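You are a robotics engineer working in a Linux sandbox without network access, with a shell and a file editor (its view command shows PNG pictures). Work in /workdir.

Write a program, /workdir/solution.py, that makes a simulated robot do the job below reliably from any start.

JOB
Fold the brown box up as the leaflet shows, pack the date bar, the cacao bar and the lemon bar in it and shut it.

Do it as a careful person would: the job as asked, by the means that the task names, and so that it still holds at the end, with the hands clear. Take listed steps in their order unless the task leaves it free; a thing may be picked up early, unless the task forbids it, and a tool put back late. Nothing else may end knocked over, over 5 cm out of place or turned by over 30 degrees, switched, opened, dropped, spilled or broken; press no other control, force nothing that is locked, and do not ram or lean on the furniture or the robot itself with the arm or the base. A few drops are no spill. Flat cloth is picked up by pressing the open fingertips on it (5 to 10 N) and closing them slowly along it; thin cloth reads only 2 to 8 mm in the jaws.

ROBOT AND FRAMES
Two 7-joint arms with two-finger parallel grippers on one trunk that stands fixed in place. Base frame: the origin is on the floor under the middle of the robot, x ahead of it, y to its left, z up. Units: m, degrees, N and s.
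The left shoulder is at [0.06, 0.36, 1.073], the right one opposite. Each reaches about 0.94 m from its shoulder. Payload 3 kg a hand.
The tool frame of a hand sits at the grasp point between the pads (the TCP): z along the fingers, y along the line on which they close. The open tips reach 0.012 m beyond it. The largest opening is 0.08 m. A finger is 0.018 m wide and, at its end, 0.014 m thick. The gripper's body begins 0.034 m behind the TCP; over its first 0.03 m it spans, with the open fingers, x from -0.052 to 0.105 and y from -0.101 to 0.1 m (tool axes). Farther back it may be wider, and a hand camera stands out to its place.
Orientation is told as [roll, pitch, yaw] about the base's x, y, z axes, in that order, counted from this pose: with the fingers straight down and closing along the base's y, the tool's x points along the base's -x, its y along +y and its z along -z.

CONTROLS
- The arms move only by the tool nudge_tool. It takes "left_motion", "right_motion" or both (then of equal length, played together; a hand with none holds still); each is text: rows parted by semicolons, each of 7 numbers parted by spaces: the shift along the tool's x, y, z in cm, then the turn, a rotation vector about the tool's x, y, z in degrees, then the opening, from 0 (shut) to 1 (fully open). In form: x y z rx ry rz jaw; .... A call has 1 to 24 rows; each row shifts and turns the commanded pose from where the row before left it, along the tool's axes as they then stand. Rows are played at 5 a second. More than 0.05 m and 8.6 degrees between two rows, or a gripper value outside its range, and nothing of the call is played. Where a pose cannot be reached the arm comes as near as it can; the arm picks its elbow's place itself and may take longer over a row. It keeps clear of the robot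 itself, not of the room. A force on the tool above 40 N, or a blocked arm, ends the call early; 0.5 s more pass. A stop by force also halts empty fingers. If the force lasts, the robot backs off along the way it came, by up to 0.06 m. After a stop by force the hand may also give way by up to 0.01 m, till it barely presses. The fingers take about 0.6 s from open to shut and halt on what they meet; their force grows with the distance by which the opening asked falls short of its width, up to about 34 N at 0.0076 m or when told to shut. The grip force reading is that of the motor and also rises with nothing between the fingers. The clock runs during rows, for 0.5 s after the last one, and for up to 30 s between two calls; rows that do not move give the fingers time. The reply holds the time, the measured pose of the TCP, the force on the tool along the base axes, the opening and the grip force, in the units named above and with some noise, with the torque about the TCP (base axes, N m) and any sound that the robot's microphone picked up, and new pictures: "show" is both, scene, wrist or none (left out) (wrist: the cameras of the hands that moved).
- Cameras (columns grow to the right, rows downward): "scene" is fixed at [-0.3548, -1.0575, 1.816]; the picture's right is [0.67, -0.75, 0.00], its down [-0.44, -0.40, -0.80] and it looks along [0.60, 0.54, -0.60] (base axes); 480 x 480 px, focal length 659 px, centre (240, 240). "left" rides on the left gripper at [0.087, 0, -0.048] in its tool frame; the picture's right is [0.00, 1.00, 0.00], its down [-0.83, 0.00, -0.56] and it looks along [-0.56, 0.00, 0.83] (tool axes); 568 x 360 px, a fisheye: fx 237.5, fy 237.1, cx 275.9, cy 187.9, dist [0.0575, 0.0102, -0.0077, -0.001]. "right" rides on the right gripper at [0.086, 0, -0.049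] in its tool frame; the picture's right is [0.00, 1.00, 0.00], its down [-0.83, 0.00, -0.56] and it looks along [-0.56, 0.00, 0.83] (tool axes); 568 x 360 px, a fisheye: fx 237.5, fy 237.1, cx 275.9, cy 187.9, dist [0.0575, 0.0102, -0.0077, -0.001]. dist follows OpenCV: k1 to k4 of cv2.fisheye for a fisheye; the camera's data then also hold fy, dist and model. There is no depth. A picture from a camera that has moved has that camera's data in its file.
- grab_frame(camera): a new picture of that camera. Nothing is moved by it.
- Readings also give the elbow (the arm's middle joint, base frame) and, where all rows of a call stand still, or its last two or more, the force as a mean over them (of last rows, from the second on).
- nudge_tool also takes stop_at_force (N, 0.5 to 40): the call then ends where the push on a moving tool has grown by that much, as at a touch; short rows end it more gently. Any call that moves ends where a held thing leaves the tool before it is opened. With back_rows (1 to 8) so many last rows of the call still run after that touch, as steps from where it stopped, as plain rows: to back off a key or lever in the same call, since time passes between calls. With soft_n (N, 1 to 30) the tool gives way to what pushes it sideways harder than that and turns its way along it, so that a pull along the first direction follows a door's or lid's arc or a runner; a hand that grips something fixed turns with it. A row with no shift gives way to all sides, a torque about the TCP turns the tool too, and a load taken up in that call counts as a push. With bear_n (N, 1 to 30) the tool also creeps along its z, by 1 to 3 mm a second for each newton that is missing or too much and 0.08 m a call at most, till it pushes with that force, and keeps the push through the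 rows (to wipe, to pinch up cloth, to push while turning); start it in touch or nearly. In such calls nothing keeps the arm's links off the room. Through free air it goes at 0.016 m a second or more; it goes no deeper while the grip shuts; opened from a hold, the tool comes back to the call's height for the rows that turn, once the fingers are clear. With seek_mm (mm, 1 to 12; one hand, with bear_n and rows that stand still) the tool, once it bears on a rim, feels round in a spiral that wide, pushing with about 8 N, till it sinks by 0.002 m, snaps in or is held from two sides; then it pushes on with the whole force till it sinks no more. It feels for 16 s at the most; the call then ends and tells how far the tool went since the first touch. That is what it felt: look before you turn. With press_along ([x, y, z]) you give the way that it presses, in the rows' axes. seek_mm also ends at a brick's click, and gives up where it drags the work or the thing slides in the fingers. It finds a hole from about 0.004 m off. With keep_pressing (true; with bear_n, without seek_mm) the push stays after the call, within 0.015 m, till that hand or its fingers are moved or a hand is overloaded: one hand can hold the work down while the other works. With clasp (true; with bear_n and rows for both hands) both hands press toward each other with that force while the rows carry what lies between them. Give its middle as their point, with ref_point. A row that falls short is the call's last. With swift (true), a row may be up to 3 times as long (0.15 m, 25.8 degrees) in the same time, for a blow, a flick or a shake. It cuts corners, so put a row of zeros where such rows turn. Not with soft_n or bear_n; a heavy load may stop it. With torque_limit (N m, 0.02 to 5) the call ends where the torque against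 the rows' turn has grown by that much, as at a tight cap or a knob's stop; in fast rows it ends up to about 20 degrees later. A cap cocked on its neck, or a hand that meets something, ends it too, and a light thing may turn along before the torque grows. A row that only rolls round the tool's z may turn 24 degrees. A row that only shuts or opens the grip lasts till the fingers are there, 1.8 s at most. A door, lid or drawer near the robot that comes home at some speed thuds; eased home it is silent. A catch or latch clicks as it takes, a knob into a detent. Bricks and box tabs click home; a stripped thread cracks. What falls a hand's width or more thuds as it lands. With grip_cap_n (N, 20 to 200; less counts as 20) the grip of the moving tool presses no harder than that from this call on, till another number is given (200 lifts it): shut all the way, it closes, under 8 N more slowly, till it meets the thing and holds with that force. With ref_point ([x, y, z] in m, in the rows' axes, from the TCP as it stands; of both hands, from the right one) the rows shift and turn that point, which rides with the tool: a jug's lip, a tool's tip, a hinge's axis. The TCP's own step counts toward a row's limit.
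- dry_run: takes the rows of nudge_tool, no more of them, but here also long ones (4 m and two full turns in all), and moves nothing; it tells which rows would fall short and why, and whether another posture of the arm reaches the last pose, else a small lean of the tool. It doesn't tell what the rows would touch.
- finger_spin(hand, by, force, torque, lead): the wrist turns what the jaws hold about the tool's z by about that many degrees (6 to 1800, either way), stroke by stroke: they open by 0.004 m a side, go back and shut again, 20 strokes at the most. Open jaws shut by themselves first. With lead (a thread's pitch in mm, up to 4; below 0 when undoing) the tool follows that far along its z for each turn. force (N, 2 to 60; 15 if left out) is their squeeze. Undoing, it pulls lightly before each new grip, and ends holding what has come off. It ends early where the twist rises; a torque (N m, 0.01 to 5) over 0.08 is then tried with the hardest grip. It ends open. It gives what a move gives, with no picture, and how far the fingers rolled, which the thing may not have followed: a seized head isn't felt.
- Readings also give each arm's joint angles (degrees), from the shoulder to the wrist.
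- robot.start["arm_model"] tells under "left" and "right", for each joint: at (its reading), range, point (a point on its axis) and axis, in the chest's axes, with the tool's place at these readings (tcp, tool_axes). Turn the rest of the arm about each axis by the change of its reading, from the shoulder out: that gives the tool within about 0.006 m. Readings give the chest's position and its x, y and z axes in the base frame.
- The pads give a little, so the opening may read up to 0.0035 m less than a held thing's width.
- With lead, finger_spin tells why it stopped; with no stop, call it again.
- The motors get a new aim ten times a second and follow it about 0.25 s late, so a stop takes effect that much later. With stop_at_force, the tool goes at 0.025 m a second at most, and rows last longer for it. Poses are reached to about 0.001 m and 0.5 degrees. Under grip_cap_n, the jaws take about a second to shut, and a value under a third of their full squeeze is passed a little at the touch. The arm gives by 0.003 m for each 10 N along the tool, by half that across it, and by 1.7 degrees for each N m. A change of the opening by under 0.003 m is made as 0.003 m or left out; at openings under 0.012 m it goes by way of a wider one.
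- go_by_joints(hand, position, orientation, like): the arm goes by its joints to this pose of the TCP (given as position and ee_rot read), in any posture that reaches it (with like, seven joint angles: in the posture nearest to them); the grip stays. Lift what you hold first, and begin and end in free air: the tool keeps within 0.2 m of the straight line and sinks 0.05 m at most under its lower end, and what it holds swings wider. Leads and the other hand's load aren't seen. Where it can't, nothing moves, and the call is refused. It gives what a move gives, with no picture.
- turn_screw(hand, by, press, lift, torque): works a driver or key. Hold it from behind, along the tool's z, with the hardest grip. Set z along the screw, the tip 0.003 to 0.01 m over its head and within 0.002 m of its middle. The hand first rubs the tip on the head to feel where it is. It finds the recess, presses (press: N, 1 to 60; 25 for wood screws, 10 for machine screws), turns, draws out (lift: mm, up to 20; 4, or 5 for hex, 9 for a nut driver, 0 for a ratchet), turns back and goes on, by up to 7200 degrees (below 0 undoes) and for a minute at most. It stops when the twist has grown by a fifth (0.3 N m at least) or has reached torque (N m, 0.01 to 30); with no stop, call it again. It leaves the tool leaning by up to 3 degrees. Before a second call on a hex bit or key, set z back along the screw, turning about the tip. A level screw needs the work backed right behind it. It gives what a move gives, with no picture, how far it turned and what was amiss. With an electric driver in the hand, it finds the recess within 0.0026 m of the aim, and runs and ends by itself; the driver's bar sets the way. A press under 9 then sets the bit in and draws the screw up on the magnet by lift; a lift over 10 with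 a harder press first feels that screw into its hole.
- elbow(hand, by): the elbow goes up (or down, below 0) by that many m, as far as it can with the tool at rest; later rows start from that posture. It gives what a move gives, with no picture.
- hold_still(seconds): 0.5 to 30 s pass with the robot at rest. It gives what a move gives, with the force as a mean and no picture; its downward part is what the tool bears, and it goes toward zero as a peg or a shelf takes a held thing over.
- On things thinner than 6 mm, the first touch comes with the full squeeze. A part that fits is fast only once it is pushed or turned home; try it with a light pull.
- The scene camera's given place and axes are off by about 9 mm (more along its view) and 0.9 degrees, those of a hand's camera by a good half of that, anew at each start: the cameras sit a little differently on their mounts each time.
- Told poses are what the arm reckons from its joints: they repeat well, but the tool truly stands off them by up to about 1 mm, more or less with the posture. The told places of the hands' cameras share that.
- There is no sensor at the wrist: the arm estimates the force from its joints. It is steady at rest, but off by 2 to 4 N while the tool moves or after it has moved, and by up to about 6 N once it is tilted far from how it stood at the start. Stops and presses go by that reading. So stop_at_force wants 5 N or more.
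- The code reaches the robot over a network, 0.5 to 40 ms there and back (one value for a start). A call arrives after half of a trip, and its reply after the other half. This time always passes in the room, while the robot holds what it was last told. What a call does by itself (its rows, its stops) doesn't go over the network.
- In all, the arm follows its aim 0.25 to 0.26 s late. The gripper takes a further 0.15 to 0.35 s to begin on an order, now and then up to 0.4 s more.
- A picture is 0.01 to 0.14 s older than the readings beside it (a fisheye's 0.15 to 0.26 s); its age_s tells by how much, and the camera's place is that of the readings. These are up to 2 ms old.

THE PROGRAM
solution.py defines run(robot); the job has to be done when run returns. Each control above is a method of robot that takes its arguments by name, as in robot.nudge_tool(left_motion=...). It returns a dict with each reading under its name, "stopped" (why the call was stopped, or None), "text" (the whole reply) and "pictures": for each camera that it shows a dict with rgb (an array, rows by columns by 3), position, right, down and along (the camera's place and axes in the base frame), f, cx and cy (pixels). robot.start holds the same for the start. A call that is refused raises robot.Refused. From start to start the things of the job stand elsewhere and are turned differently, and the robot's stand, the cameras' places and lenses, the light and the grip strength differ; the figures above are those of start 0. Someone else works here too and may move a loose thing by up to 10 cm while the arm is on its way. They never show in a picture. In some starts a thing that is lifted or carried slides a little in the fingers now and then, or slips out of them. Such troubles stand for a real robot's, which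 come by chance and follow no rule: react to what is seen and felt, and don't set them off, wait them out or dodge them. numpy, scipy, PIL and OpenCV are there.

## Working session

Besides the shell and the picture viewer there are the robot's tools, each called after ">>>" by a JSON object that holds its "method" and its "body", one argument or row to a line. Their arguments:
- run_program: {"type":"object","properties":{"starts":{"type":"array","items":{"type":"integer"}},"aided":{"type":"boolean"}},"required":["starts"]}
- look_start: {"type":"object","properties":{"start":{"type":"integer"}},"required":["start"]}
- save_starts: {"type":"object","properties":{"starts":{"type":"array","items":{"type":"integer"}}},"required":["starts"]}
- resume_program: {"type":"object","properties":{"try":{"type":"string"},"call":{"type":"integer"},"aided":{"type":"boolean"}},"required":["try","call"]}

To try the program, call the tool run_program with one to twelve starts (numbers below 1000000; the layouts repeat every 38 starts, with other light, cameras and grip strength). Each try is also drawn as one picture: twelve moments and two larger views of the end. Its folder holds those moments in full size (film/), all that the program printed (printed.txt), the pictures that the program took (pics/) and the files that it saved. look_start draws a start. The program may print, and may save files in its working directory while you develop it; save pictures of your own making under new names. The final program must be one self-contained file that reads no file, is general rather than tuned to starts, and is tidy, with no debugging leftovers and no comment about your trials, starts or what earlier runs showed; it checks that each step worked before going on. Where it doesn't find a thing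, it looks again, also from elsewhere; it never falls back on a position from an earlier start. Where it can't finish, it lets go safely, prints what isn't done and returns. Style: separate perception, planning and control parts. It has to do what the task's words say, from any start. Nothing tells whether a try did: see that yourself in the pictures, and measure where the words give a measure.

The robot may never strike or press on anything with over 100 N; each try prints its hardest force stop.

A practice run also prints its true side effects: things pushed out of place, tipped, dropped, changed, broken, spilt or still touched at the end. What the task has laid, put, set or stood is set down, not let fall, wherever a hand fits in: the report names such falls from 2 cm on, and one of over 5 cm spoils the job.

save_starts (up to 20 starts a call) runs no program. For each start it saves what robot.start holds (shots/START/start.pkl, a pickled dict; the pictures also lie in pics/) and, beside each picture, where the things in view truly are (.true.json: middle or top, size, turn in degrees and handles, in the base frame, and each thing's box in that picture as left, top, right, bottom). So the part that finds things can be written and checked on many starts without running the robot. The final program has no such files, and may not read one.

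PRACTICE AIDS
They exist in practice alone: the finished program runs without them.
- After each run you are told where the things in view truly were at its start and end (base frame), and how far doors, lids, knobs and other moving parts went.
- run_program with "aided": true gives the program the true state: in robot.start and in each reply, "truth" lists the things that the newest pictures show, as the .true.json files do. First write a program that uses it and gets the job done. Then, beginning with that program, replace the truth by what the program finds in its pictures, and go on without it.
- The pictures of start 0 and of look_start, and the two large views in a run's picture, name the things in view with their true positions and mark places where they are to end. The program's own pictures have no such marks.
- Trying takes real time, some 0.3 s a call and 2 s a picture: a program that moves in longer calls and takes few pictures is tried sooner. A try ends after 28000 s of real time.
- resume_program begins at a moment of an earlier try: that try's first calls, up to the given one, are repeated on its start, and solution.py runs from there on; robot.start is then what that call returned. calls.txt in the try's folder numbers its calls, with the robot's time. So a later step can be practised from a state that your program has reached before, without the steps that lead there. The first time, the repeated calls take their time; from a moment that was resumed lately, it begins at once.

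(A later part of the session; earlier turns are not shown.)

```bash
cd /workdir; grep -h "^ *>" runs/02[3-9]_*/printed.txt | sed 's/[0-9]\+/N/g' | sort | uniq -c | sort -rn | cut -c1-330 | head -20; grep -n "def s.*drag\|press" runs/026_start12/solution.py | tail -20; cat runs/026_start12/printed.txt | cut -c1-200 | head -30
```

```text
     16   > left hand out of reach, approached as far as the arm can: row N (row N: the arm is stretched; short by N.N m and N.N degrees)
      4   > stopped in row N (left hand): the held thing left the tool; the commanded pose is now the measured one
      2   > heard: click, click
      1   > stopped in row N (right hand): the force on the tool passed its limit at N N (the readings are from after the stop); the commanded pose is now the measured one
364:    def s0_drag(self):
373:        press = waypoint("right", ROOM, (*box.world((0, 30)), CARD - 6), 180, jaw=80)
374:        self.travel({"right": raised(press, 18), "left": self.aside("left")})
375:        arms.play({"right": [press]}, 4); report(self, "pressed")
376:        path = slide_path(press, box, route)
527:            arms.play({"right": [on_lid(box, a, push)]}, 3); report(self, "pressed", "right")
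579:            arms.play({"left": [raised(p, -v)] * 3}, 3); report(job, "pressed")
    SEE [0.712, -0.254, 0.741] 165.0 0 
g 27
date (612.0, 65.0, -126.0 deg)
picked    t 9.4 | l e(-0.5 -0.9 -0.7) F(-0.3 -0.2 -1.3) w29.9 g13 | r e(0.5 -0.4 0.2) F(-0.5 1.3 1.8) w80.0 g0
13.1
lifted    t 11.6 | l e(-0.8 -0.4 -0.7) F(-1.4 1.7 -2.3) w29.9 g13 | r e(0.5 -0.4 0.2) F(-0.1 0.7 1.8) w80.0 g0
13.3
    SEE [0.712, -0.254, 0.741] 165.0 0 
     BAR date [0.612, 0.064, 0.809] -126.0 0 [0.034, 0.095, 0.019]
    SEE [0.712, -0.254, 0.741] 165.0 0 
     BAR date [0.611, 0.065, 0.749] -126.0 0 [0.034, 0.095, 0.019]
cacao (824.0, 116.0, 7.0 deg)
picked    t 21.7 | l e(-1.0 0.9 0.9) F(-1.0 -0.7 0.1) w31.0 g18 | r e(0.5 -0.4 0.2) F(0.0 1.4 1.0) w80.0 g0
17.6
lifted    t 23.9 | l e(-0.1 -0.5 0.7) F(0.1 -1.0 -0.7) w31.0 g18 | r e(0.4 -0.6 0.2) F(-0.1 -0.6 1.4) w80.0 g0
18.5
    SEE [0.712, -0.254, 0.741] 165.0 0 
     BAR cacao [0.824, 0.114, 0.809] 7.0 0 [0.034, 0.095, 0.019]
    SEE [0.712, -0.254, 0.741] 165.0 0 
     BAR cacao [0.823, 0.115, 0.749] 7.0 0 [0.034, 0.095, 0.019]
lemon (785.0, 4.0, 67.0 deg)
  > left hand out of reach, approached as far as the arm can: row 4 (row 4: the arm is stretched; short by 0.011 m and 0.0 degrees)
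  > left hand out of reach, approached as far as the arm can: row 2 (row 2: the arm is stretched; short by 0.009 m and 0.0 degrees)
picked    t 32.8 | l e(0.0 0.0 0.0) F(0.0 -1.1 -1.7) w56.0 g0 | r e(0.4 -0.5 0.1) F(-0.5 0.4 1.3) w80.0 g0
0.1
lifted    t 34.6 | l e(-2.2 1.3 0.2) F(-0.8 -0.3 -2.9) w27.0 g0 | r e(0.5 -0.4 0.2) F(1.3 0.0 0.8) w80.0 g0
0.1
    SEE [0.712, -0.254, 0.741] 165.0 0 
     BAR lemon [0.785, 0.004, 0.749] 67.0 0 [0.034, 0.095, 0.019]
  > left hand out of reach, approached as far as the arm can: row 1 (row 1: the arm is stretched; short by 0.02 m and 0.0 degrees)
```

```bash
cd /workdir/dev; ls; wc -l src/*.py *.py; cat src/a_base.py src/b_see.py
```

```text
cam.py
col.py
col2.py
dill_lite.py
e1.py
e2.py
e3.py
e4.py
e5.py
film.py
gap.py
kin.py
lay.py
layouts.py
lib0.py
lib1.py
loc.py
reach.py
sim.py
src
src_v1
src_v2
src_v3
src_v4
src_v5
src_v6
sub.py
t.py
top.py
v
vis.py
x1.py
x2.py
x3.py
    68 src/a_base.py
    20 src/b_aid.py
   334 src/b_see.py
   180 src/c_plan.py
    69 src/d_ctrl.py
   234 src/e_job.py
    25 src/z_dev.py
    21 cam.py
    16 col.py
    12 col2.py
     2 dill_lite.py
    47 e1.py
    56 e2.py
    40 e3.py
    58 e4.py
    14 e5.py
     4 film.py
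    13 gap.py
    54 kin.py
    17 lay.py
    10 layouts.py
    26 lib0.py
    63 lib1.py
    15 loc.py
    20 reach.py
   240 sim.py
     3 sub.py
    17 t.py
    10 top.py
    17 vis.py
    10 x1.py
    27 x2.py
    10 x3.py
  1752 total
"""Fold a roll-end mailer box, pack three bars in it and shut it."""
import cv2
import numpy as np
from scipy.optimize import least_squares
from scipy.spatial.transform import Rotation

# Lengths are in mm and angles in degrees throughout; heights count from the table top.
# Box frame: origin under the middle of the base, +y toward the lid, +x toward the right side.
HANDS = ("left", "right")
TABLE_Z = 740.0
DOWN = np.diag([-1.0, 1.0, -1.0])
CARD = 3.0
SIDE_X, SIDE_L = 81.5, 43.5
EAR_Y = 68.3
WALL_Y, WALL_L, TOP_L, INNER_L = 71.5, 43.5, 6.5, 40.5
BACK_L, LID_L = 43.1, 132.8
WING_X, WING_L = 77.0, 36.0
FLAP_Y, FLAP_L = 247.4, 35.6
SIDES = {1: "right", -1: "left"}
BAR_W, BAR_L, BAR_H, WRAPPER_L = 34.0, 95.0, 19.0, 55.0
BAR_NAMES = ("date", "cacao", "lemon")


class Trouble(Exception):
    """A step that cannot be carried out."""


def unit(angle):
    return np.array([np.cos(np.radians(angle)), np.sin(np.radians(angle))])


def wrap(angle, centre=0.0, period=360.0):
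    return (angle - centre + period / 2) % period - period / 2 + centre


def turn(vector):
    return Rotation.from_rotvec(vector, degrees=True).as_matrix()


def other(hand):
    return "left" if hand == "right" else "right"


class Place:
    """A pose on the table."""

    def __init__(self, x, y, yaw):
        self.xy = np.array([x, y], float)
        self.yaw = float(yaw)
        self.axes = turn([0, 0, yaw])

    def world(self, points):
        points = np.asarray(points, float)
        n = points.shape[-1]
        return points @ self.axes[:n, :n].T + np.append(self.xy, 0)[:n]

    def local(self, points):
        points = np.asarray(points, float)
        n = points.shape[-1]
        return (points - np.append(self.xy, 0)[:n]) @ self.axes[:n, :n]

    def __repr__(self):
        return "(%.1f, %.1f, %.1f deg)" % (*self.xy, self.yaw)


ROOM = Place(0, 0, 0)


# ---------------------------------------------------------------- perception
def blank():
    """Each panel's parent, a point and the direction of its hinge, and its outline when flat."""
    def strip(half, start, stop, end_half=None):
        return [(-half, start), (half, start), (end_half or half, stop), (-(end_half or half), stop)]

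    top, inner, lid = WALL_Y + WALL_L, WALL_Y + WALL_L + TOP_L, WALL_Y + BACK_L
    panels = {
        "base": (None, (0, 0), (1, 0), strip(SIDE_X, -WALL_Y, WALL_Y)),
        "front wall": ("base", (0, -WALL_Y), (-1, 0), strip(SIDE_X, -WALL_Y, -top)),
        "wall top": ("front wall", (0, -top), (-1, 0), strip(78.5, -top, -inner)),
        "inner wall": ("wall top", (0, -inner), (-1, 0), strip(78.5, -inner, -inner - INNER_L, 75.5)),
        "back wall": ("base", (0, WALL_Y), (1, 0), strip(SIDE_X, WALL_Y, lid)),
        "lid": ("back wall", (0, lid), (1, 0), strip(WING_X, lid, FLAP_Y)),
        "flap": ("lid", (0, FLAP_Y), (1, 0), strip(73, FLAP_Y, FLAP_Y + FLAP_L, 61)),
    }
    for side, name in SIDES.items():
        def mirrored(outline, end=1):
            return [(side * x, end * y) for x, y in outline]

        rim = SIDE_X + SIDE_L
        outline = [(SIDE_X, -EAR_Y), (rim, -EAR_Y), (rim, EAR_Y), (SIDE_X, EAR_Y)]
        panels[name + " side"] = (("base", (side * SIDE_X, 0), (0, -side), mirrored(outline)))
        for end, reach in ((-1, 123), (1, 118)):
            outline = [(84.7, EAR_Y), (123, EAR_Y), (123, reach - 20), (113, reach), (84.7, reach)]
            panels[ear_name(side, end)] = (name + " side", (0, end * EAR_Y), (end, 0), mirrored(outline, end))
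        outline = [(WING_X, 121), (86, 123.5), (95, 131), (105, 145), (113, 159), (113, 228), (WING_X, 240)]
        panels[name + " wing"] = ("lid", (side * WING_X, 0), (0, -side), mirrored(outline))
    return panels


def ear_name(side, end):
    return "%s %s ear" % (SIDES[side], "back" if end > 0 else "front")


def slab(outline, low, high):
    return np.array([(x, y, z) for z in (low, high) for x, y in outline], float)


PANELS = {name: (parent, np.append(pivot, 0), np.append(axis, 0), slab(outline, -CARD / 2, CARD / 2))
          for name, (parent, pivot, axis, outline) in blank().items()}


def plates(place, bends):
    """The corners of every panel of a box at that place with its creases bent so."""
    frames, corners = {None: (place.axes, np.append(place.xy, CARD / 2))}, []
    for name, (parent, pivot, axis, shape) in PANELS.items():
        axes, origin = frames[parent]
        if bends.get(name):
            bend = turn(bends[name] * axis)
            axes, origin = axes @ bend, origin + axes @ (pivot - bend @ pivot)
        frames[name] = axes, origin
        corners.append(shape @ axes.T + origin)
    return corners


def block(place, half_width, half_length, low, high):
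    return place.world(slab([(x, y) for x in (-half_width, half_width) for y in (-half_length, half_length)], low, high))


def bar_block(place):
    return block(place, BAR_W / 2, BAR_L / 2, 0, BAR_H)


class Chart:
    """A grid of square cells on the table; x runs along its columns and y along its rows."""

    def __init__(self, low, high, cell):
        self.low, self.cell = np.array(low, float), cell
        x, y = np.meshgrid(*(np.arange(a, b + cell / 2, cell) for a, b in zip(low, high)))
        self.points = np.dstack([x, y, 0 * x])

    def paint(self, shapes, grow=0.0):
        """The cells that the hulls of the given sets of points cover."""
        image = np.zeros(self.points.shape[:2], np.uint8)
        for shape in shapes:
            cells = np.clip((shape[:, :2] - self.low) / self.cell, -2000, 2000)
            cv2.fillConvexPoly(image, cv2.convexHull(np.round(cells * 16).astype(np.int32)), 1, shift=4)
        return self.distance(image) <= grow if grow else image > 0

    def distance(self, marked):
        return cv2.distanceTransform((marked == 0).astype(np.uint8), cv2.DIST_L2, 5) * self.cell

    def read(self, image, points):
        cells = np.round((points[..., :2] - self.low) / self.cell).astype(int)
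        return image[np.clip(cells[..., 1], 0, image.shape[0] - 1), np.clip(cells[..., 0], 0, image.shape[1] - 1)]


class View:
    """One picture of a hand's fisheye camera."""

    def __init__(self, picture, mount):
        self.focal = np.array([picture["f"], picture["fy"]])
        self.centre = np.array([picture["cx"], picture["cy"]])
        self.angles = np.linspace(0, 1.45, 300)
        self.radii = self.angles * np.polyval([*picture["dist"][::-1], 1], self.angles ** 2)
        self.told_position = np.array(picture["position"]) * 1000 - [0, 0, TABLE_Z]
        self.told_axes = np.array([picture[key] for key in ("right", "down", "along")])
        self.remount(mount)
        self.rgb = picture["rgb"].astype(np.float32)
        logs = np.log(cv2.GaussianBlur(self.rgb, (0, 0), 0.9) + 2)
        self.white = logs.min(axis=2)
        self.tint = logs[..., :2] - logs[..., 1:]
        spots = (np.dstack(np.meshgrid(*map(np.arange, self.white.shape[::-1]))) - self.centre) / self.focal
        # The rim of the lens and the part with the hand's own fingers tell nothing.
        self.valid = ((np.linalg.norm(spots, axis=2) < 1.15) & (spots[..., 1] < 0.23)).astype(np.float32)
        self.evidence = {}

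    def remount(self, error):
        """Allow for a camera that sits shifted and turned on its mount."""
        self.position = self.told_position + error[:3] @ self.told_axes
        self.axes = turn(error[3:]) @ self.told_axes

    def classify(self, card_tint):
        """Score every pixel from -1 to 1 for each kind of surface, by its tint against that of the card."""
        red, yellow = np.moveaxis(self.tint - card_tint, 2, 0)
        hue = red - 0.3 * yellow
        bright = self.rgb.max(axis=2) > 248
        glare = bright & (self.rgb.min(axis=2) > 170)
        margins = {
            "card": [(0.045 - hue) / 0.02, (hue + 0.042) / 0.02, (yellow + 0.1) / 0.05, (0.5 - yellow) / 0.05],
            "table": [np.maximum(glare, np.min([(-0.035 - hue) / 0.02, (hue + 0.15) / 0.02, (0.1 - yellow) / 0.05], axis=0))],
            "date": [(red - 0.5 * yellow - 0.14) / 0.12],
            "cacao": [(-red - yellow - 0.52) / 0.15, 1 - 2 * glare],
            "lemon": [(yellow - 0.12) / 0.15, (-0.025 - hue) / 0.04, np.maximum(bright, (red + 0.1) / 0.05)],
        }
        self.evidence = {kind: (np.clip(np.min(m, axis=0), -1, 1) * self.valid).astype(np.float32) for kind, m in margins.items()}

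    def pixels(self, points):
        seen = (points - self.position) @ self.axes.T
        off = np.linalg.norm(seen[..., :2], axis=-1, keepdims=True) + 1e-9
        radius = np.interp(np.arctan2(off, seen[..., 2:]), self.angles, self.radii, right=9)
        return self.centre + self.focal * radius * seen[..., :2] / off

    def rays(self, pixels):
        """Lines of sight in the camera's own axes."""
        spots = (pixels - self.centre) / self.focal
        off = np.linalg.norm(spots, axis=-1, keepdims=True) + 1e-9
        angle = np.interp(off, self.radii, self.angles)
        return np.concatenate([np.sin(angle) * spots / off, np.cos(angle)], axis=-1)

    def cast(self, points):
        """Where the lines of sight through the points meet the table's plane."""
        sight = points - self.position
        return self.position - sight * self.position[2] / np.minimum(sight[..., 2:], -1e-3)

    def sample(self, image, points):
        return remap(image, self.pixels(points))


def remap(image, pixels):
    return cv2.remap(image, pixels.astype(np.float32), None, cv2.INTER_LINEAR)


def best_match(layers, chart, templates, centre, spread):
    """Slide sets of templates over charted layers; gives the best score near the centre, its place and its set's key."""
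    best = (-np.inf, None, None)
    near = np.abs(chart.points[..., :2] - centre).max(axis=2) <= spread
    for key, kernels in templates:
        scores = sum(cv2.filter2D(layer, -1, kernel.astype(np.float32), borderType=cv2.BORDER_CONSTANT) for layer, kernel in zip(layers, kernels))
        cell = np.unravel_index(np.where(near, scores, -np.inf).argmax(), scores.shape)
        if scores[cell] > best[0]:
            best = (scores[cell], chart.points[cell][:2], key)
    return best


def rough_box(view, guess, bends, yaws, spread):
    """The place within `spread` of the guess where the box's outline covers the card best."""
    cell, size = 5.0, 360.0
    chart = Chart(guess.xy - size - spread, guess.xy + size + spread, cell)
    frame = Chart(guess.xy - size, guess.xy + size, cell)

    def template(yaw):
        inside = frame.paint(map(view.cast, plates(Place(*guess.xy, yaw), bends)))
        return yaw, [2.0 * inside - (frame.distance(inside) < 20)]

    _, xy, yaw = best_match([view.sample(view.evidence["card"], chart.points)], chart, map(template, yaws), guess.xy, spread)
    return Place(*xy, yaw)


def rough_bend(view, place, bends, name, choices):
    """The bend of one crease that fits the picture best; the one believed where the picture doesn't tell."""
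    chart = Chart(place.xy - 380, place.xy + 380, 2.5)
    card = view.sample(view.evidence["card"], chart.points)

    def score(bend):
        inside = chart.paint(map(view.cast, plates(place, {**bends, name: bend})))
        return card[inside].sum() * chart.cell ** 2 - 4 * abs(bend - bends[name])

    return max([bends[name], *choices], key=score)


def trace(view, solids, reach):
    """Follow the outline of the solids and find the card's border within `reach` pixels of it.

    Gives the numbers of the corners between which each find lies, the lines of sight to the finds,
    and how many points of the outline were in view.
    """
    flat = view.cast(np.vstack(solids))
    firsts = np.cumsum([0] + [len(solid) for solid in solids])
    hulls = [a + cv2.convexHull(flat[a:b, :2].astype(np.float32), returnPoints=False)[:, 0] for a, b in zip(firsts, firsts[1:])]
    ends, spots, normals, borders = [], [], [], []
    for hull in hulls:
        lines = []
        for a, b in zip(hull, np.roll(hull, -1)):
            length = np.linalg.norm(flat[b] - flat[a]) + 1e-9
            normal = np.cross(flat[b] - flat[a], [0, 0, 1]) / length
            lines.append([*normal[:2], -normal @ flat[a]])
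            for offset in np.arange(3, min(length, 400) - 3, 4):
                ends.append((a, b))
                spots.append(flat[a] + (flat[b] - flat[a]) * offset / length)
                normals.append(normal)
        borders.append(np.array(lines))
    ends, spots, normals = map(np.array, (ends, spots, normals))
    beyond = spots[:, None] + normals[:, None] * np.array([[0.3], [4.0], [8.0]])
    bare = np.all([(beyond[..., :2] @ lines[:, :2].T + lines[:, 2]).max(axis=2).min(axis=1) > 0 for lines in borders], axis=0)
    ends, spots, normals = ends[bare], spots[bare], normals[bare]

    at = view.pixels(spots)
    along = view.pixels(spots + np.cross([0, 0, 1], normals)) - at
    outward = along[:, ::-1] * [1, -1] / (np.linalg.norm(along, axis=1, keepdims=True) + 1e-9)
    outward *= np.sign(np.sum(outward * (view.pixels(spots + normals) - at), axis=1, keepdims=True))
    steps = np.arange(-reach - 4, reach + 4.25, 0.5)
    tracks = at[:, None] + steps[:, None] * outward[:, None]
    seen = remap(view.valid, tracks).min(axis=1) > 0.99
    drop = cv2.filter2D(remap(view.evidence["card"], tracks), -1, np.sign(np.arange(7.0, -8, -1))[None] / 14)[:, 8:-8]
    rough = steps[8:-8][(drop - 0.015 * np.abs(steps[8:-8])).argmax(axis=1)]
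    slope = np.linalg.norm(cv2.filter2D(remap(view.rgb, tracks), -1, np.array([[-1.0, -1, 0, 1, 1]])), axis=2)
    weights = (slope * (np.abs(steps - rough[:, None]) < 2.3)) ** 4 + 1e-9
    found = at + outward * (weights @ steps / weights.sum(axis=1))[:, None]
    good = seen & (drop.max(axis=1) > 0.45)
    return ends[good], view.rays(found[good]), seen.sum()


def fit_box(views, place, bends, mounts=()):
    """Fit the box's place and bends to its outline in the views.

    `mounts` lists groups of views of one camera each, whose mount is then fitted too. Gives the place,
    the bends, the mounts and, for each view, the share of the outline that lies on the card's border.
    """
    names = [name for name in PANELS if name != "base"]
    prior = np.r_[place.xy, place.yaw, [bends.get(name, 0.0) for name in names], np.zeros(6 * len(mounts))]
    play = np.r_[100, 100, 30, [6.0 if bends.get(name) else 0.7 for name in names], [5, 5, 5, 0.5, 0.5, 0.5] * len(mounts)]

    def unpack(values):
        errors = values[3 + len(names):].reshape(-1, 6)
        for group, error in zip(mounts, errors):
            for view in group:
                view.remount(error)
        return Place(*values[:3]), dict(zip(names, values[3:])), errors

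    def misses(values, traces):
        corners = np.vstack(plates(*unpack(values)[:2]))
        for view, (ends, rays, _) in zip(views, traces):
            normals = np.cross(corners[ends[:, 0]] - view.position, corners[ends[:, 1]] - view.position)
            yield view.focal[0] * np.sum(normals * (rays @ view.axes), axis=1) / np.linalg.norm(normals, axis=1)

    values = prior
    for reach in (12, 7, 3, 2):
        solids = plates(*unpack(values)[:2])
        traces = [trace(view, solids, reach) for view in views]
        for _ in range(2):
            miss = np.concatenate([*misses(values, traces)])
            slopes = np.array([np.concatenate([*misses(values + 1e-3 * row, traces)]) - miss for row in np.diag(play)]).T / 1e-3
            change = np.zeros(len(values))
            for _ in range(8):
                weights = 0.5 / (1 + ((miss + slopes @ change) / (reach / 4)) ** 2)
                normal = slopes.T @ (weights[:, None] * slopes) + np.eye(len(values))
                change = -np.linalg.solve(normal, slopes.T @ (weights * miss) + (values - prior) / play)
            values = values + change * play
    shares = [np.sum(np.abs(miss) < 1.2) / max(count, 100) for miss, (_, _, count) in zip(misses(values, traces), traces)]
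    return (*unpack(values), shares)


def typical_tint(view, points, saturated=False):
    """The median tint at those points; with `saturated`, of the more deeply coloured kind among them."""
    tints = view.sample(view.tint, points)[view.sample(view.valid, points) > 0.99]
    if saturated and len(tints):
        depth = tints.sum(axis=1)
        tints = tints[depth >= np.mean(np.percentile(depth, [15, 85]))]
    return np.median(tints, axis=0) if len(tints) else np.zeros(2)


def table_edge(views):
    """How far ahead the table begins, or None."""
    chart = Chart((380, -450), (680, 450), 1.0)
    rise = 0
    for view in views:
        if view.position[0] > 560:
            table, card = (view.sample(view.evidence[kind], chart.points) for kind in ("table", "card"))
            floor = np.clip(-np.maximum(table, card), 0, 1)
            rise = rise + cv2.filter2D(np.clip(table, 0, 1) - floor, -1, np.sign(np.arange(-6.0, 7))[None] / 12).clip(0).__pow__(3).sum(axis=0)
    return chart.points[0, np.argmax(rise), 0] if np.max(rise) > 60 else None


def match_bar(view, name, guess, cell, yaws):
    """The score and the place near the guess of a bar: dark, with a white label in a wrapper of its colour."""
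    chart, frame = (Chart(guess.xy - size, guess.xy + size, cell) for size in (130, 90))

    def template(yaw):
        bar = Place(*guess.xy, guess.yaw + yaw)
        body, wrapper, label = (frame.paint([view.cast(corners)]) for corners in (
            bar_block(bar), block(bar, BAR_W / 2, WRAPPER_L / 2, 0, BAR_H), block(bar, 12, 23, BAR_H, BAR_H)))
        around = (frame.distance(body) < 7) & ~body
        rim, rest, label, around = (part / part.sum() for part in (wrapper & ~label, body & ~label, label, around))
        return bar.yaw, [rim - (label + around) / 2, (label + around) / 2 - rest]

    layers = [view.sample(view.evidence[name].clip(0), chart.points), view.sample(view.white, chart.points)]
    score, xy, yaw = best_match(layers, chart, map(template, yaws), guess.xy, 36)
    return score, Place(*xy, yaw)


def find_bar(view, name, edge):
    """The place of the bar with that wrapper, or None."""
    def colour_at(points, kind=name):
        return view.sample(view.evidence[kind].clip(0), points + [0, 0, BAR_H])

    chart = Chart((edge, -450), (1020, 450), 2.5)
    colour = cv2.GaussianBlur(colour_at(chart.points), (0, 0), 7)
    for _ in range(4):
        seed = chart.points[np.unravel_index(colour.argmax(), colour.shape)]
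        if colour.max() < 0.025:
            break
        colour[np.linalg.norm(chart.points - seed, axis=2) < 55] = 0
        _, place = match_bar(view, name, Place(*seed[:2], 0), 2.5, range(0, 180, 10))
        score, place = match_bar(view, name, place, 1.0, np.arange(-9, 9.1, 1.5))
        wrapper = place.world(Chart((-19, -22), (19, 22), 1.0).points)
        shares = {kind: colour_at(wrapper, kind).mean() for kind in BAR_NAMES}
        whole = view.sample(view.valid, bar_block(place)[None]).min() > 0.99
        DBG.append((round(float(score),2), round(float(shares[name]),3), max(shares, key=shares.get) == name, whole, place))
        if whole and score > 0.6 and shares[name] > 0.06 and max(shares, key=shares.get) == name:
            return place
    return None
DBG=[]
```

```bash
cd /workdir/dev; cat src/c_plan.py src/d_ctrl.py
```

```text
# ------------------------------------------------------------------ planning
# A waypoint is [x, y, z of the TCP, yaw, lean about x, lean about y, opening].
YAW_MIDDLE = {"left": -85.0, "right": 65.0}
TIP = (0, 0, 12)
INNER_CORNER = (-8.5, 0, 11.5)
OUTER_CORNER = (7.5, 0, 12)
PRESS = 9.0
ROLL_X = -18.0


def attitude(way):
    return turn([way[4], way[5], 0]) @ turn([0, 0, way[3]]) @ DOWN


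def waypoint(hand, place, at, facing, lean=0.0, toward=None, jaw=0.0, part=TIP):
    """Put `part` of the tool at `at`, the camera side facing one way and the wrist leaning another."""
    yaw = wrap(place.yaw + facing - 180, YAW_MIDDLE[hand])
    tilt = lean * unit(place.yaw + (facing if toward is None else toward) + 90)
    way = np.array([0, 0, 0, yaw, *tilt, jaw], float)
    way[:3] = place.world(at) - attitude(way) @ part
    return way


def raised(way, by):
    return way + [0, 0, by, 0, 0, 0, 0]


def shifted(way, place, by):
    return way + np.r_[place.axes @ by, np.zeros(4)]


def with_jaw(way, jaw):
    return np.append(way[:6], jaw)


def hold_down(hand, box, at, facing, lean, skew=0.0):
    """Shut fingers bearing on flat card."""
    toward = facing + np.degrees(np.arctan2(skew, lean))
    corner = (7.5, -13 * np.sign(skew), 12)
    return waypoint(hand, box, (*at, CARD - PRESS), facing, np.hypot(lean, skew), toward, part=corner)


def fold_path(hand, box, hinge, outward, length, stop, end_lean, skew=0.0):
    """Get under an overhanging panel, carry it round and crease it flat on its parent."""
    def way(uz, lean):
        at = hinge + uz[0] * unit(outward)
        toward = outward + np.degrees(np.arctan2(skew, lean))
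        return waypoint(hand, box, (*at, uz[1]), outward, np.hypot(lean, skew), toward, part=(-8.5, -13 * np.sign(skew), 11.5))

    def face(angle, radius, push=0.0):
        return radius * unit(angle) + (CARD / 2 - push) * unit(angle - 90) + [0, CARD / 2]

    ramp = 30.0
    below = 12 * unit(270 - ramp)
    enter = [way((length + 9, 15), ramp), way((length + 9, -15), ramp), way((length - 5, -15), ramp)]
    lift = [way(face(a, length) + below, ramp) for a in range(0, 61, 12)]
    over = []
    for a in np.linspace(60, stop, round((stop - 60) / 15) + 1)[1:]:
        share = (a - 60) / (stop - 60)
        radius = np.interp(a, [120, 180], [length - 12, length + 2] if length > 40 else [length - 6, length + 8])
        push = np.interp(a, [60, 135, 165, 180], [1, 4, 3, 4] if length > 40 else [1, 4, 2, -3])
        over.append(way(face(a, radius, push), ramp + (end_lean - ramp) * share))
    if stop > 90:
        leave = [way(face(a, length - 8), end_lean) for a in (150, 120, 90) if a < stop] + [way((16, length + 15), end_lean)]
    else:
        leave = [way(face(55, length - 8), end_lean), way((length, length / 2), end_lean), way((length + 5, length), end_lean)]
    return enter, lift, over, leave


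def astride(hand, box, side, at, lean, jaw, facing, back=0.0):
    """Jaws across a side wall that leans outward; `at` is (inward, along the box, up the wall)."""
    point = turn([0, side * lean, 0]) @ [-side * at[0], at[1], at[2]] + [side * SIDE_X, 0, CARD / 2]
    return waypoint(hand, box, point, facing, np.hypot(lean, back), np.degrees(np.arctan2(back, side * lean)), jaw)


def ear_path(hand, box, side, end):
    """Sweep an ear round with one finger, then pinch it flat on the side wall."""
    def way(inward, along, lean, jaw=44.0, up=22.0):
        return astride(hand, box, side, (inward, end * (EAR_Y - along), up), lean, jaw, FACING[hand])

    enter = [way(-68, -38, 6, up=60), way(-68, -38, 6, up=24)]
    sweep = [way(*p) for p in ((-34, -40, 8), (-15, -32, 11), (-3, -15, 14), (1, 5, 14), (1, 24, 14))]
    pinch = [way(1, 24, 14, 0)] * 4
    leave = [way(1, 24, 14)] * 3 + [way(3, 0, 14), way(3, -22, 14), way(3, -22, 14, up=60)]
    return enter, sweep, pinch, leave


def slide_path(grip, box, route):
    """The waypoints of a hand that takes the box along the route."""
    path, last = [], box
    for goal in route:
        n = int(max(abs(goal.yaw - last.yaw) / 7.5, np.linalg.norm(goal.xy - last.xy) / 15)) + 1
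        for share in np.arange(1, n + 1) / n:
            place = Place(*(last.xy + (goal.xy - last.xy) * share), last.yaw + (goal.yaw - last.yaw) * share)
            spin = place.yaw - box.yaw
            path.append(np.r_[place.world(box.local(grip[:3])), grip[3] + spin, turn([0, 0, spin])[:2, :2] @ grip[4:6], grip[6]])
        last = goal
    return path


def side_grip(hand, box, side, end, lean=18.0, jaw=50.0, up=20.0):
    """A hold on a side wall near one end, the wrist leaning out past that end."""
    return astride(hand, box, side, (0, end * 42, up), lean, jaw, FACING[hand], end * BACK)


import os; LF=float(os.environ.get("LF",0)); FACING = {"left": float(os.environ.get("FL",270)), "right": float(os.environ.get("FR",90))}; BACK=float(os.environ.get("BACK",12))
def roll_path(box):
    """Push the front wall upright, turn the inner wall over its top and fork it down inside."""
    jaw = 31.0
    inward = np.sign(attitude(waypoint("left", box, (0, 0, 0), 0))[:, 1] @ box.axes[:, 1])

    def way(uz, lean, across, opening=jaw):
        return waypoint("left", box, (ROLL_X, -WALL_Y - uz[0], uz[1]), 0, lean, -90, opening, (0, inward * across, 12))

    back = jaw / 2 + 13.5
    enter = way((102, 23), 14, back)
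    lift = [way(uz, lean, back) for uz, lean in (((84, 24), 15), ((72, 42), 21), ((58, 56), 27), ((44, 66), 32), ((30, 73), 32), ((15, 77), 32), ((1, 78), 32))]
    over = [way(uz, lean, back) for uz, lean in (((-14, 77), 32), ((-26, 73), 32), ((-36, 65), 31), ((-42, 54), 30))]
    over.append(way((0.5, 30), 25, -jaw / 2))
    down = [way((0.5, z), lean, -jaw / 2) for z, lean in ((27, 18), (23, 9), (19, 0), (7, 0))]
    pinch = way((-TOP_L / 2, 8), 0, 0, 0)
    return enter, lift, over, down, pinch


def lid_face(hinge, angle, radius):
    """A point of the lid's outer face, behind and above the foot of the back wall."""
    return np.array([0, CARD / 2 + hinge]) + radius * unit(angle) + CARD / 2 * unit(angle - 90)


def back_path(box, x, start):
    """Get under the end of the lid and bring it upright together with the back wall."""
    def way(uz):
        return waypoint("right", box, (x, WALL_Y + uz[0], uz[1]), 90, 30, part=INNER_CORNER)

    length, below = BACK_L + LID_L, 14 * unit(240)
    first = lid_face(0, start, length) + below
    enter = [way((length + 24, 60)), way((length + 24, 30)), way((length + 14, first[1])), way(first)]
    lift = [way(lid_face(0, a, length) + below) for a in np.linspace(start, 55, 6)]
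    lift += [way(lid_face(0, a, length - 16)) for a in (65, 77, 90)]
    leave = [way(lid_face(0, a, length - 16)) for a in (75, 60)] + [way(lid_face(0, a, length) + below) for a in (45, 30, 20)]
    return enter, lift, leave + [way((length + 20, 60))]


def on_lid(box, at, lean, across):
    """The right hand, open along the box, with a point of its front finger at `at` (behind the back wall, up)."""
    facing, jaw = LF, 57.0
    ahead = -np.sign(attitude(waypoint("right", box, (0, 0, 0), facing))[:, 1] @ box.axes[:, 1])
    return waypoint("right", box, (0, WALL_Y + at[0], at[1]), facing, lean, 90, jaw, (0, ahead * (jaw / 2 + across), 12))


def lid_path(box, start):
    """Raise the back wall by the end of the lid, then bring the lid over till the rear finger backs the wall."""
    length, below = BACK_L + LID_L, 10 * unit(261)
    first = lid_face(0, start, length) + below
    enter = [on_lid(box, first + step, 30, 13) for step in ((22, 25), (22, 0), (8, 0))]
    lift = [on_lid(box, lid_face(0, a, length) + below, 30, 13) for a in np.linspace(start, 60, 4)]
    lift += [on_lid(box, lid_face(0, a, length - 16), 30, 13) for a in (70, 80, 90)]
    lift += [on_lid(box, lid_face(BACK_L, 180 - gape, radius), 32, 13) for gape, radius in ((75, 104), (60, 88))]
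    lower = [on_lid(box, lid_face(BACK_L, 180 - gape, radius), 34, 13) for gape, radius in ((48, 72), (40, 65), (33, 63))]
    return enter, lift, lower + [over_lid(box, a) for a in (27, 22)]


def over_lid(box, gape, push=2.5):
    """One finger on the nearly shut lid, the other behind the back wall."""
    lean, radius = (np.interp(gape, [0, 10, 22, 27], v) for v in ([15, 25, 34, 34], [53, 52, 51.5, 51]))
    return raised(on_lid(box, lid_face(BACK_L, 180 - gape, radius), lean, 0), -push)


def at_flap(box, gape, bend, radius=20.0):
    """The left hand on the flap while that is bent by `bend` on a lid that stands open by `gape`."""
    angle = 180 - gape + bend
    y, z = [WALL_Y, CARD / 2 + BACK_L] + LID_L * unit(180 - gape) + radius * unit(angle) + CARD / 2 * unit(angle - 90)
    return waypoint("left", box, (0, y, z), 270, 22, part=INNER_CORNER)


def on_front(box):
    """The left hand bearing on the top of the front wall."""
    return waypoint("left", box, (0, -69, 46.5 - PRESS + 3), 270, 34, part=OUTER_CORNER)


# ------------------------------------------------------------------- control
class Arms:
    """Plays waypoints and keeps track of the commanded poses."""

    def __init__(self, robot):
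        self.robot = robot
        self.reply = robot.start
        self.clicks = 0
        self.aim = {hand: self.measured(hand) for hand in HANDS}

    def measured(self, hand):
        axes = Rotation.from_euler("xyz", self.reply[hand + "_ee_rot"], degrees=True).as_matrix()
        swing = np.cross([0, 0, 1], axes[:, 2])
        swing *= np.degrees(np.arccos(min(1.0, axes[2, 2]))) / max(np.linalg.norm(swing), 1e-9)
        twist = turn(-swing) @ axes
        yaw = wrap(np.degrees(np.arctan2(twist[1, 0], twist[0, 0])), YAW_MIDDLE[hand])
        position = np.array(self.reply[hand + "_position"]) * 1000 - [0, 0, TABLE_Z]
        return np.array([*position, yaw, *swing[:2], min(80.0, self.opening(hand))])

    def opening(self, hand):
        return self.reply[hand + "_opening"] * 1000

    def force(self, hand):
        return np.array(self.reply[hand + "_contact_force"])

    def settle(self, hands):
        """In free air, count on from where the hands truly are."""
        for hand in hands:
            self.aim[hand] = with_jaw(self.measured(hand), self.aim[hand][6])

    def play(self, paths, step=40.0, spin=8.0, **options):
        """Move each hand through its waypoints, all starting together."""
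        rows = {hand: self.subdivide(self.aim[hand], path, step, spin) for hand, path in paths.items()}
        count = max(len(r) for r in rows.values())
        for first in range(0, count, 24):
            motions = {}
            for hand, ways in rows.items():
                chunk = [ways[min(i, len(ways) - 1)] for i in range(first, min(first + 24, count))]
                motions[hand + "_motion"] = ";".join(map(self.row, [self.aim[hand]] + chunk, chunk))
                self.aim[hand] = chunk[-1]
            self.reply = self.robot.nudge_tool(**motions, **options)
            debug_reply(self)
            text = self.reply["text"]
            self.clicks += text.count("click")
            for hand in rows:
                if "commanded pose is now" in text or hand + " hand out of reach" in text:
                    self.aim[hand] = with_jaw(self.measured(hand), self.aim[hand][6])
            if self.reply["stopped"]:
                return False
        return True

    @staticmethod
    def subdivide(start, path, step, spin):
        ways = []
        for goal in path:
            change = goal - start
            angle = np.hypot(change[3], np.hypot(*change[4:6])) * 1.05
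            n = int(np.ceil(max(np.linalg.norm(change[:3]) / step, angle / spin, 1e-3)))
            ways += [with_jaw(start + change * (i + 1) / n, goal[6]) for i in range(n)]
            start = goal
        return ways

    @staticmethod
    def row(start, goal):
        axes = attitude(start)
        spin = Rotation.from_matrix(axes.T @ attitude(goal)).as_rotvec(degrees=True)
        return " ".join("%.4f" % v for v in (*(axes.T @ (goal - start)[:3] / 10), *spin, goal[6] / 80))
```

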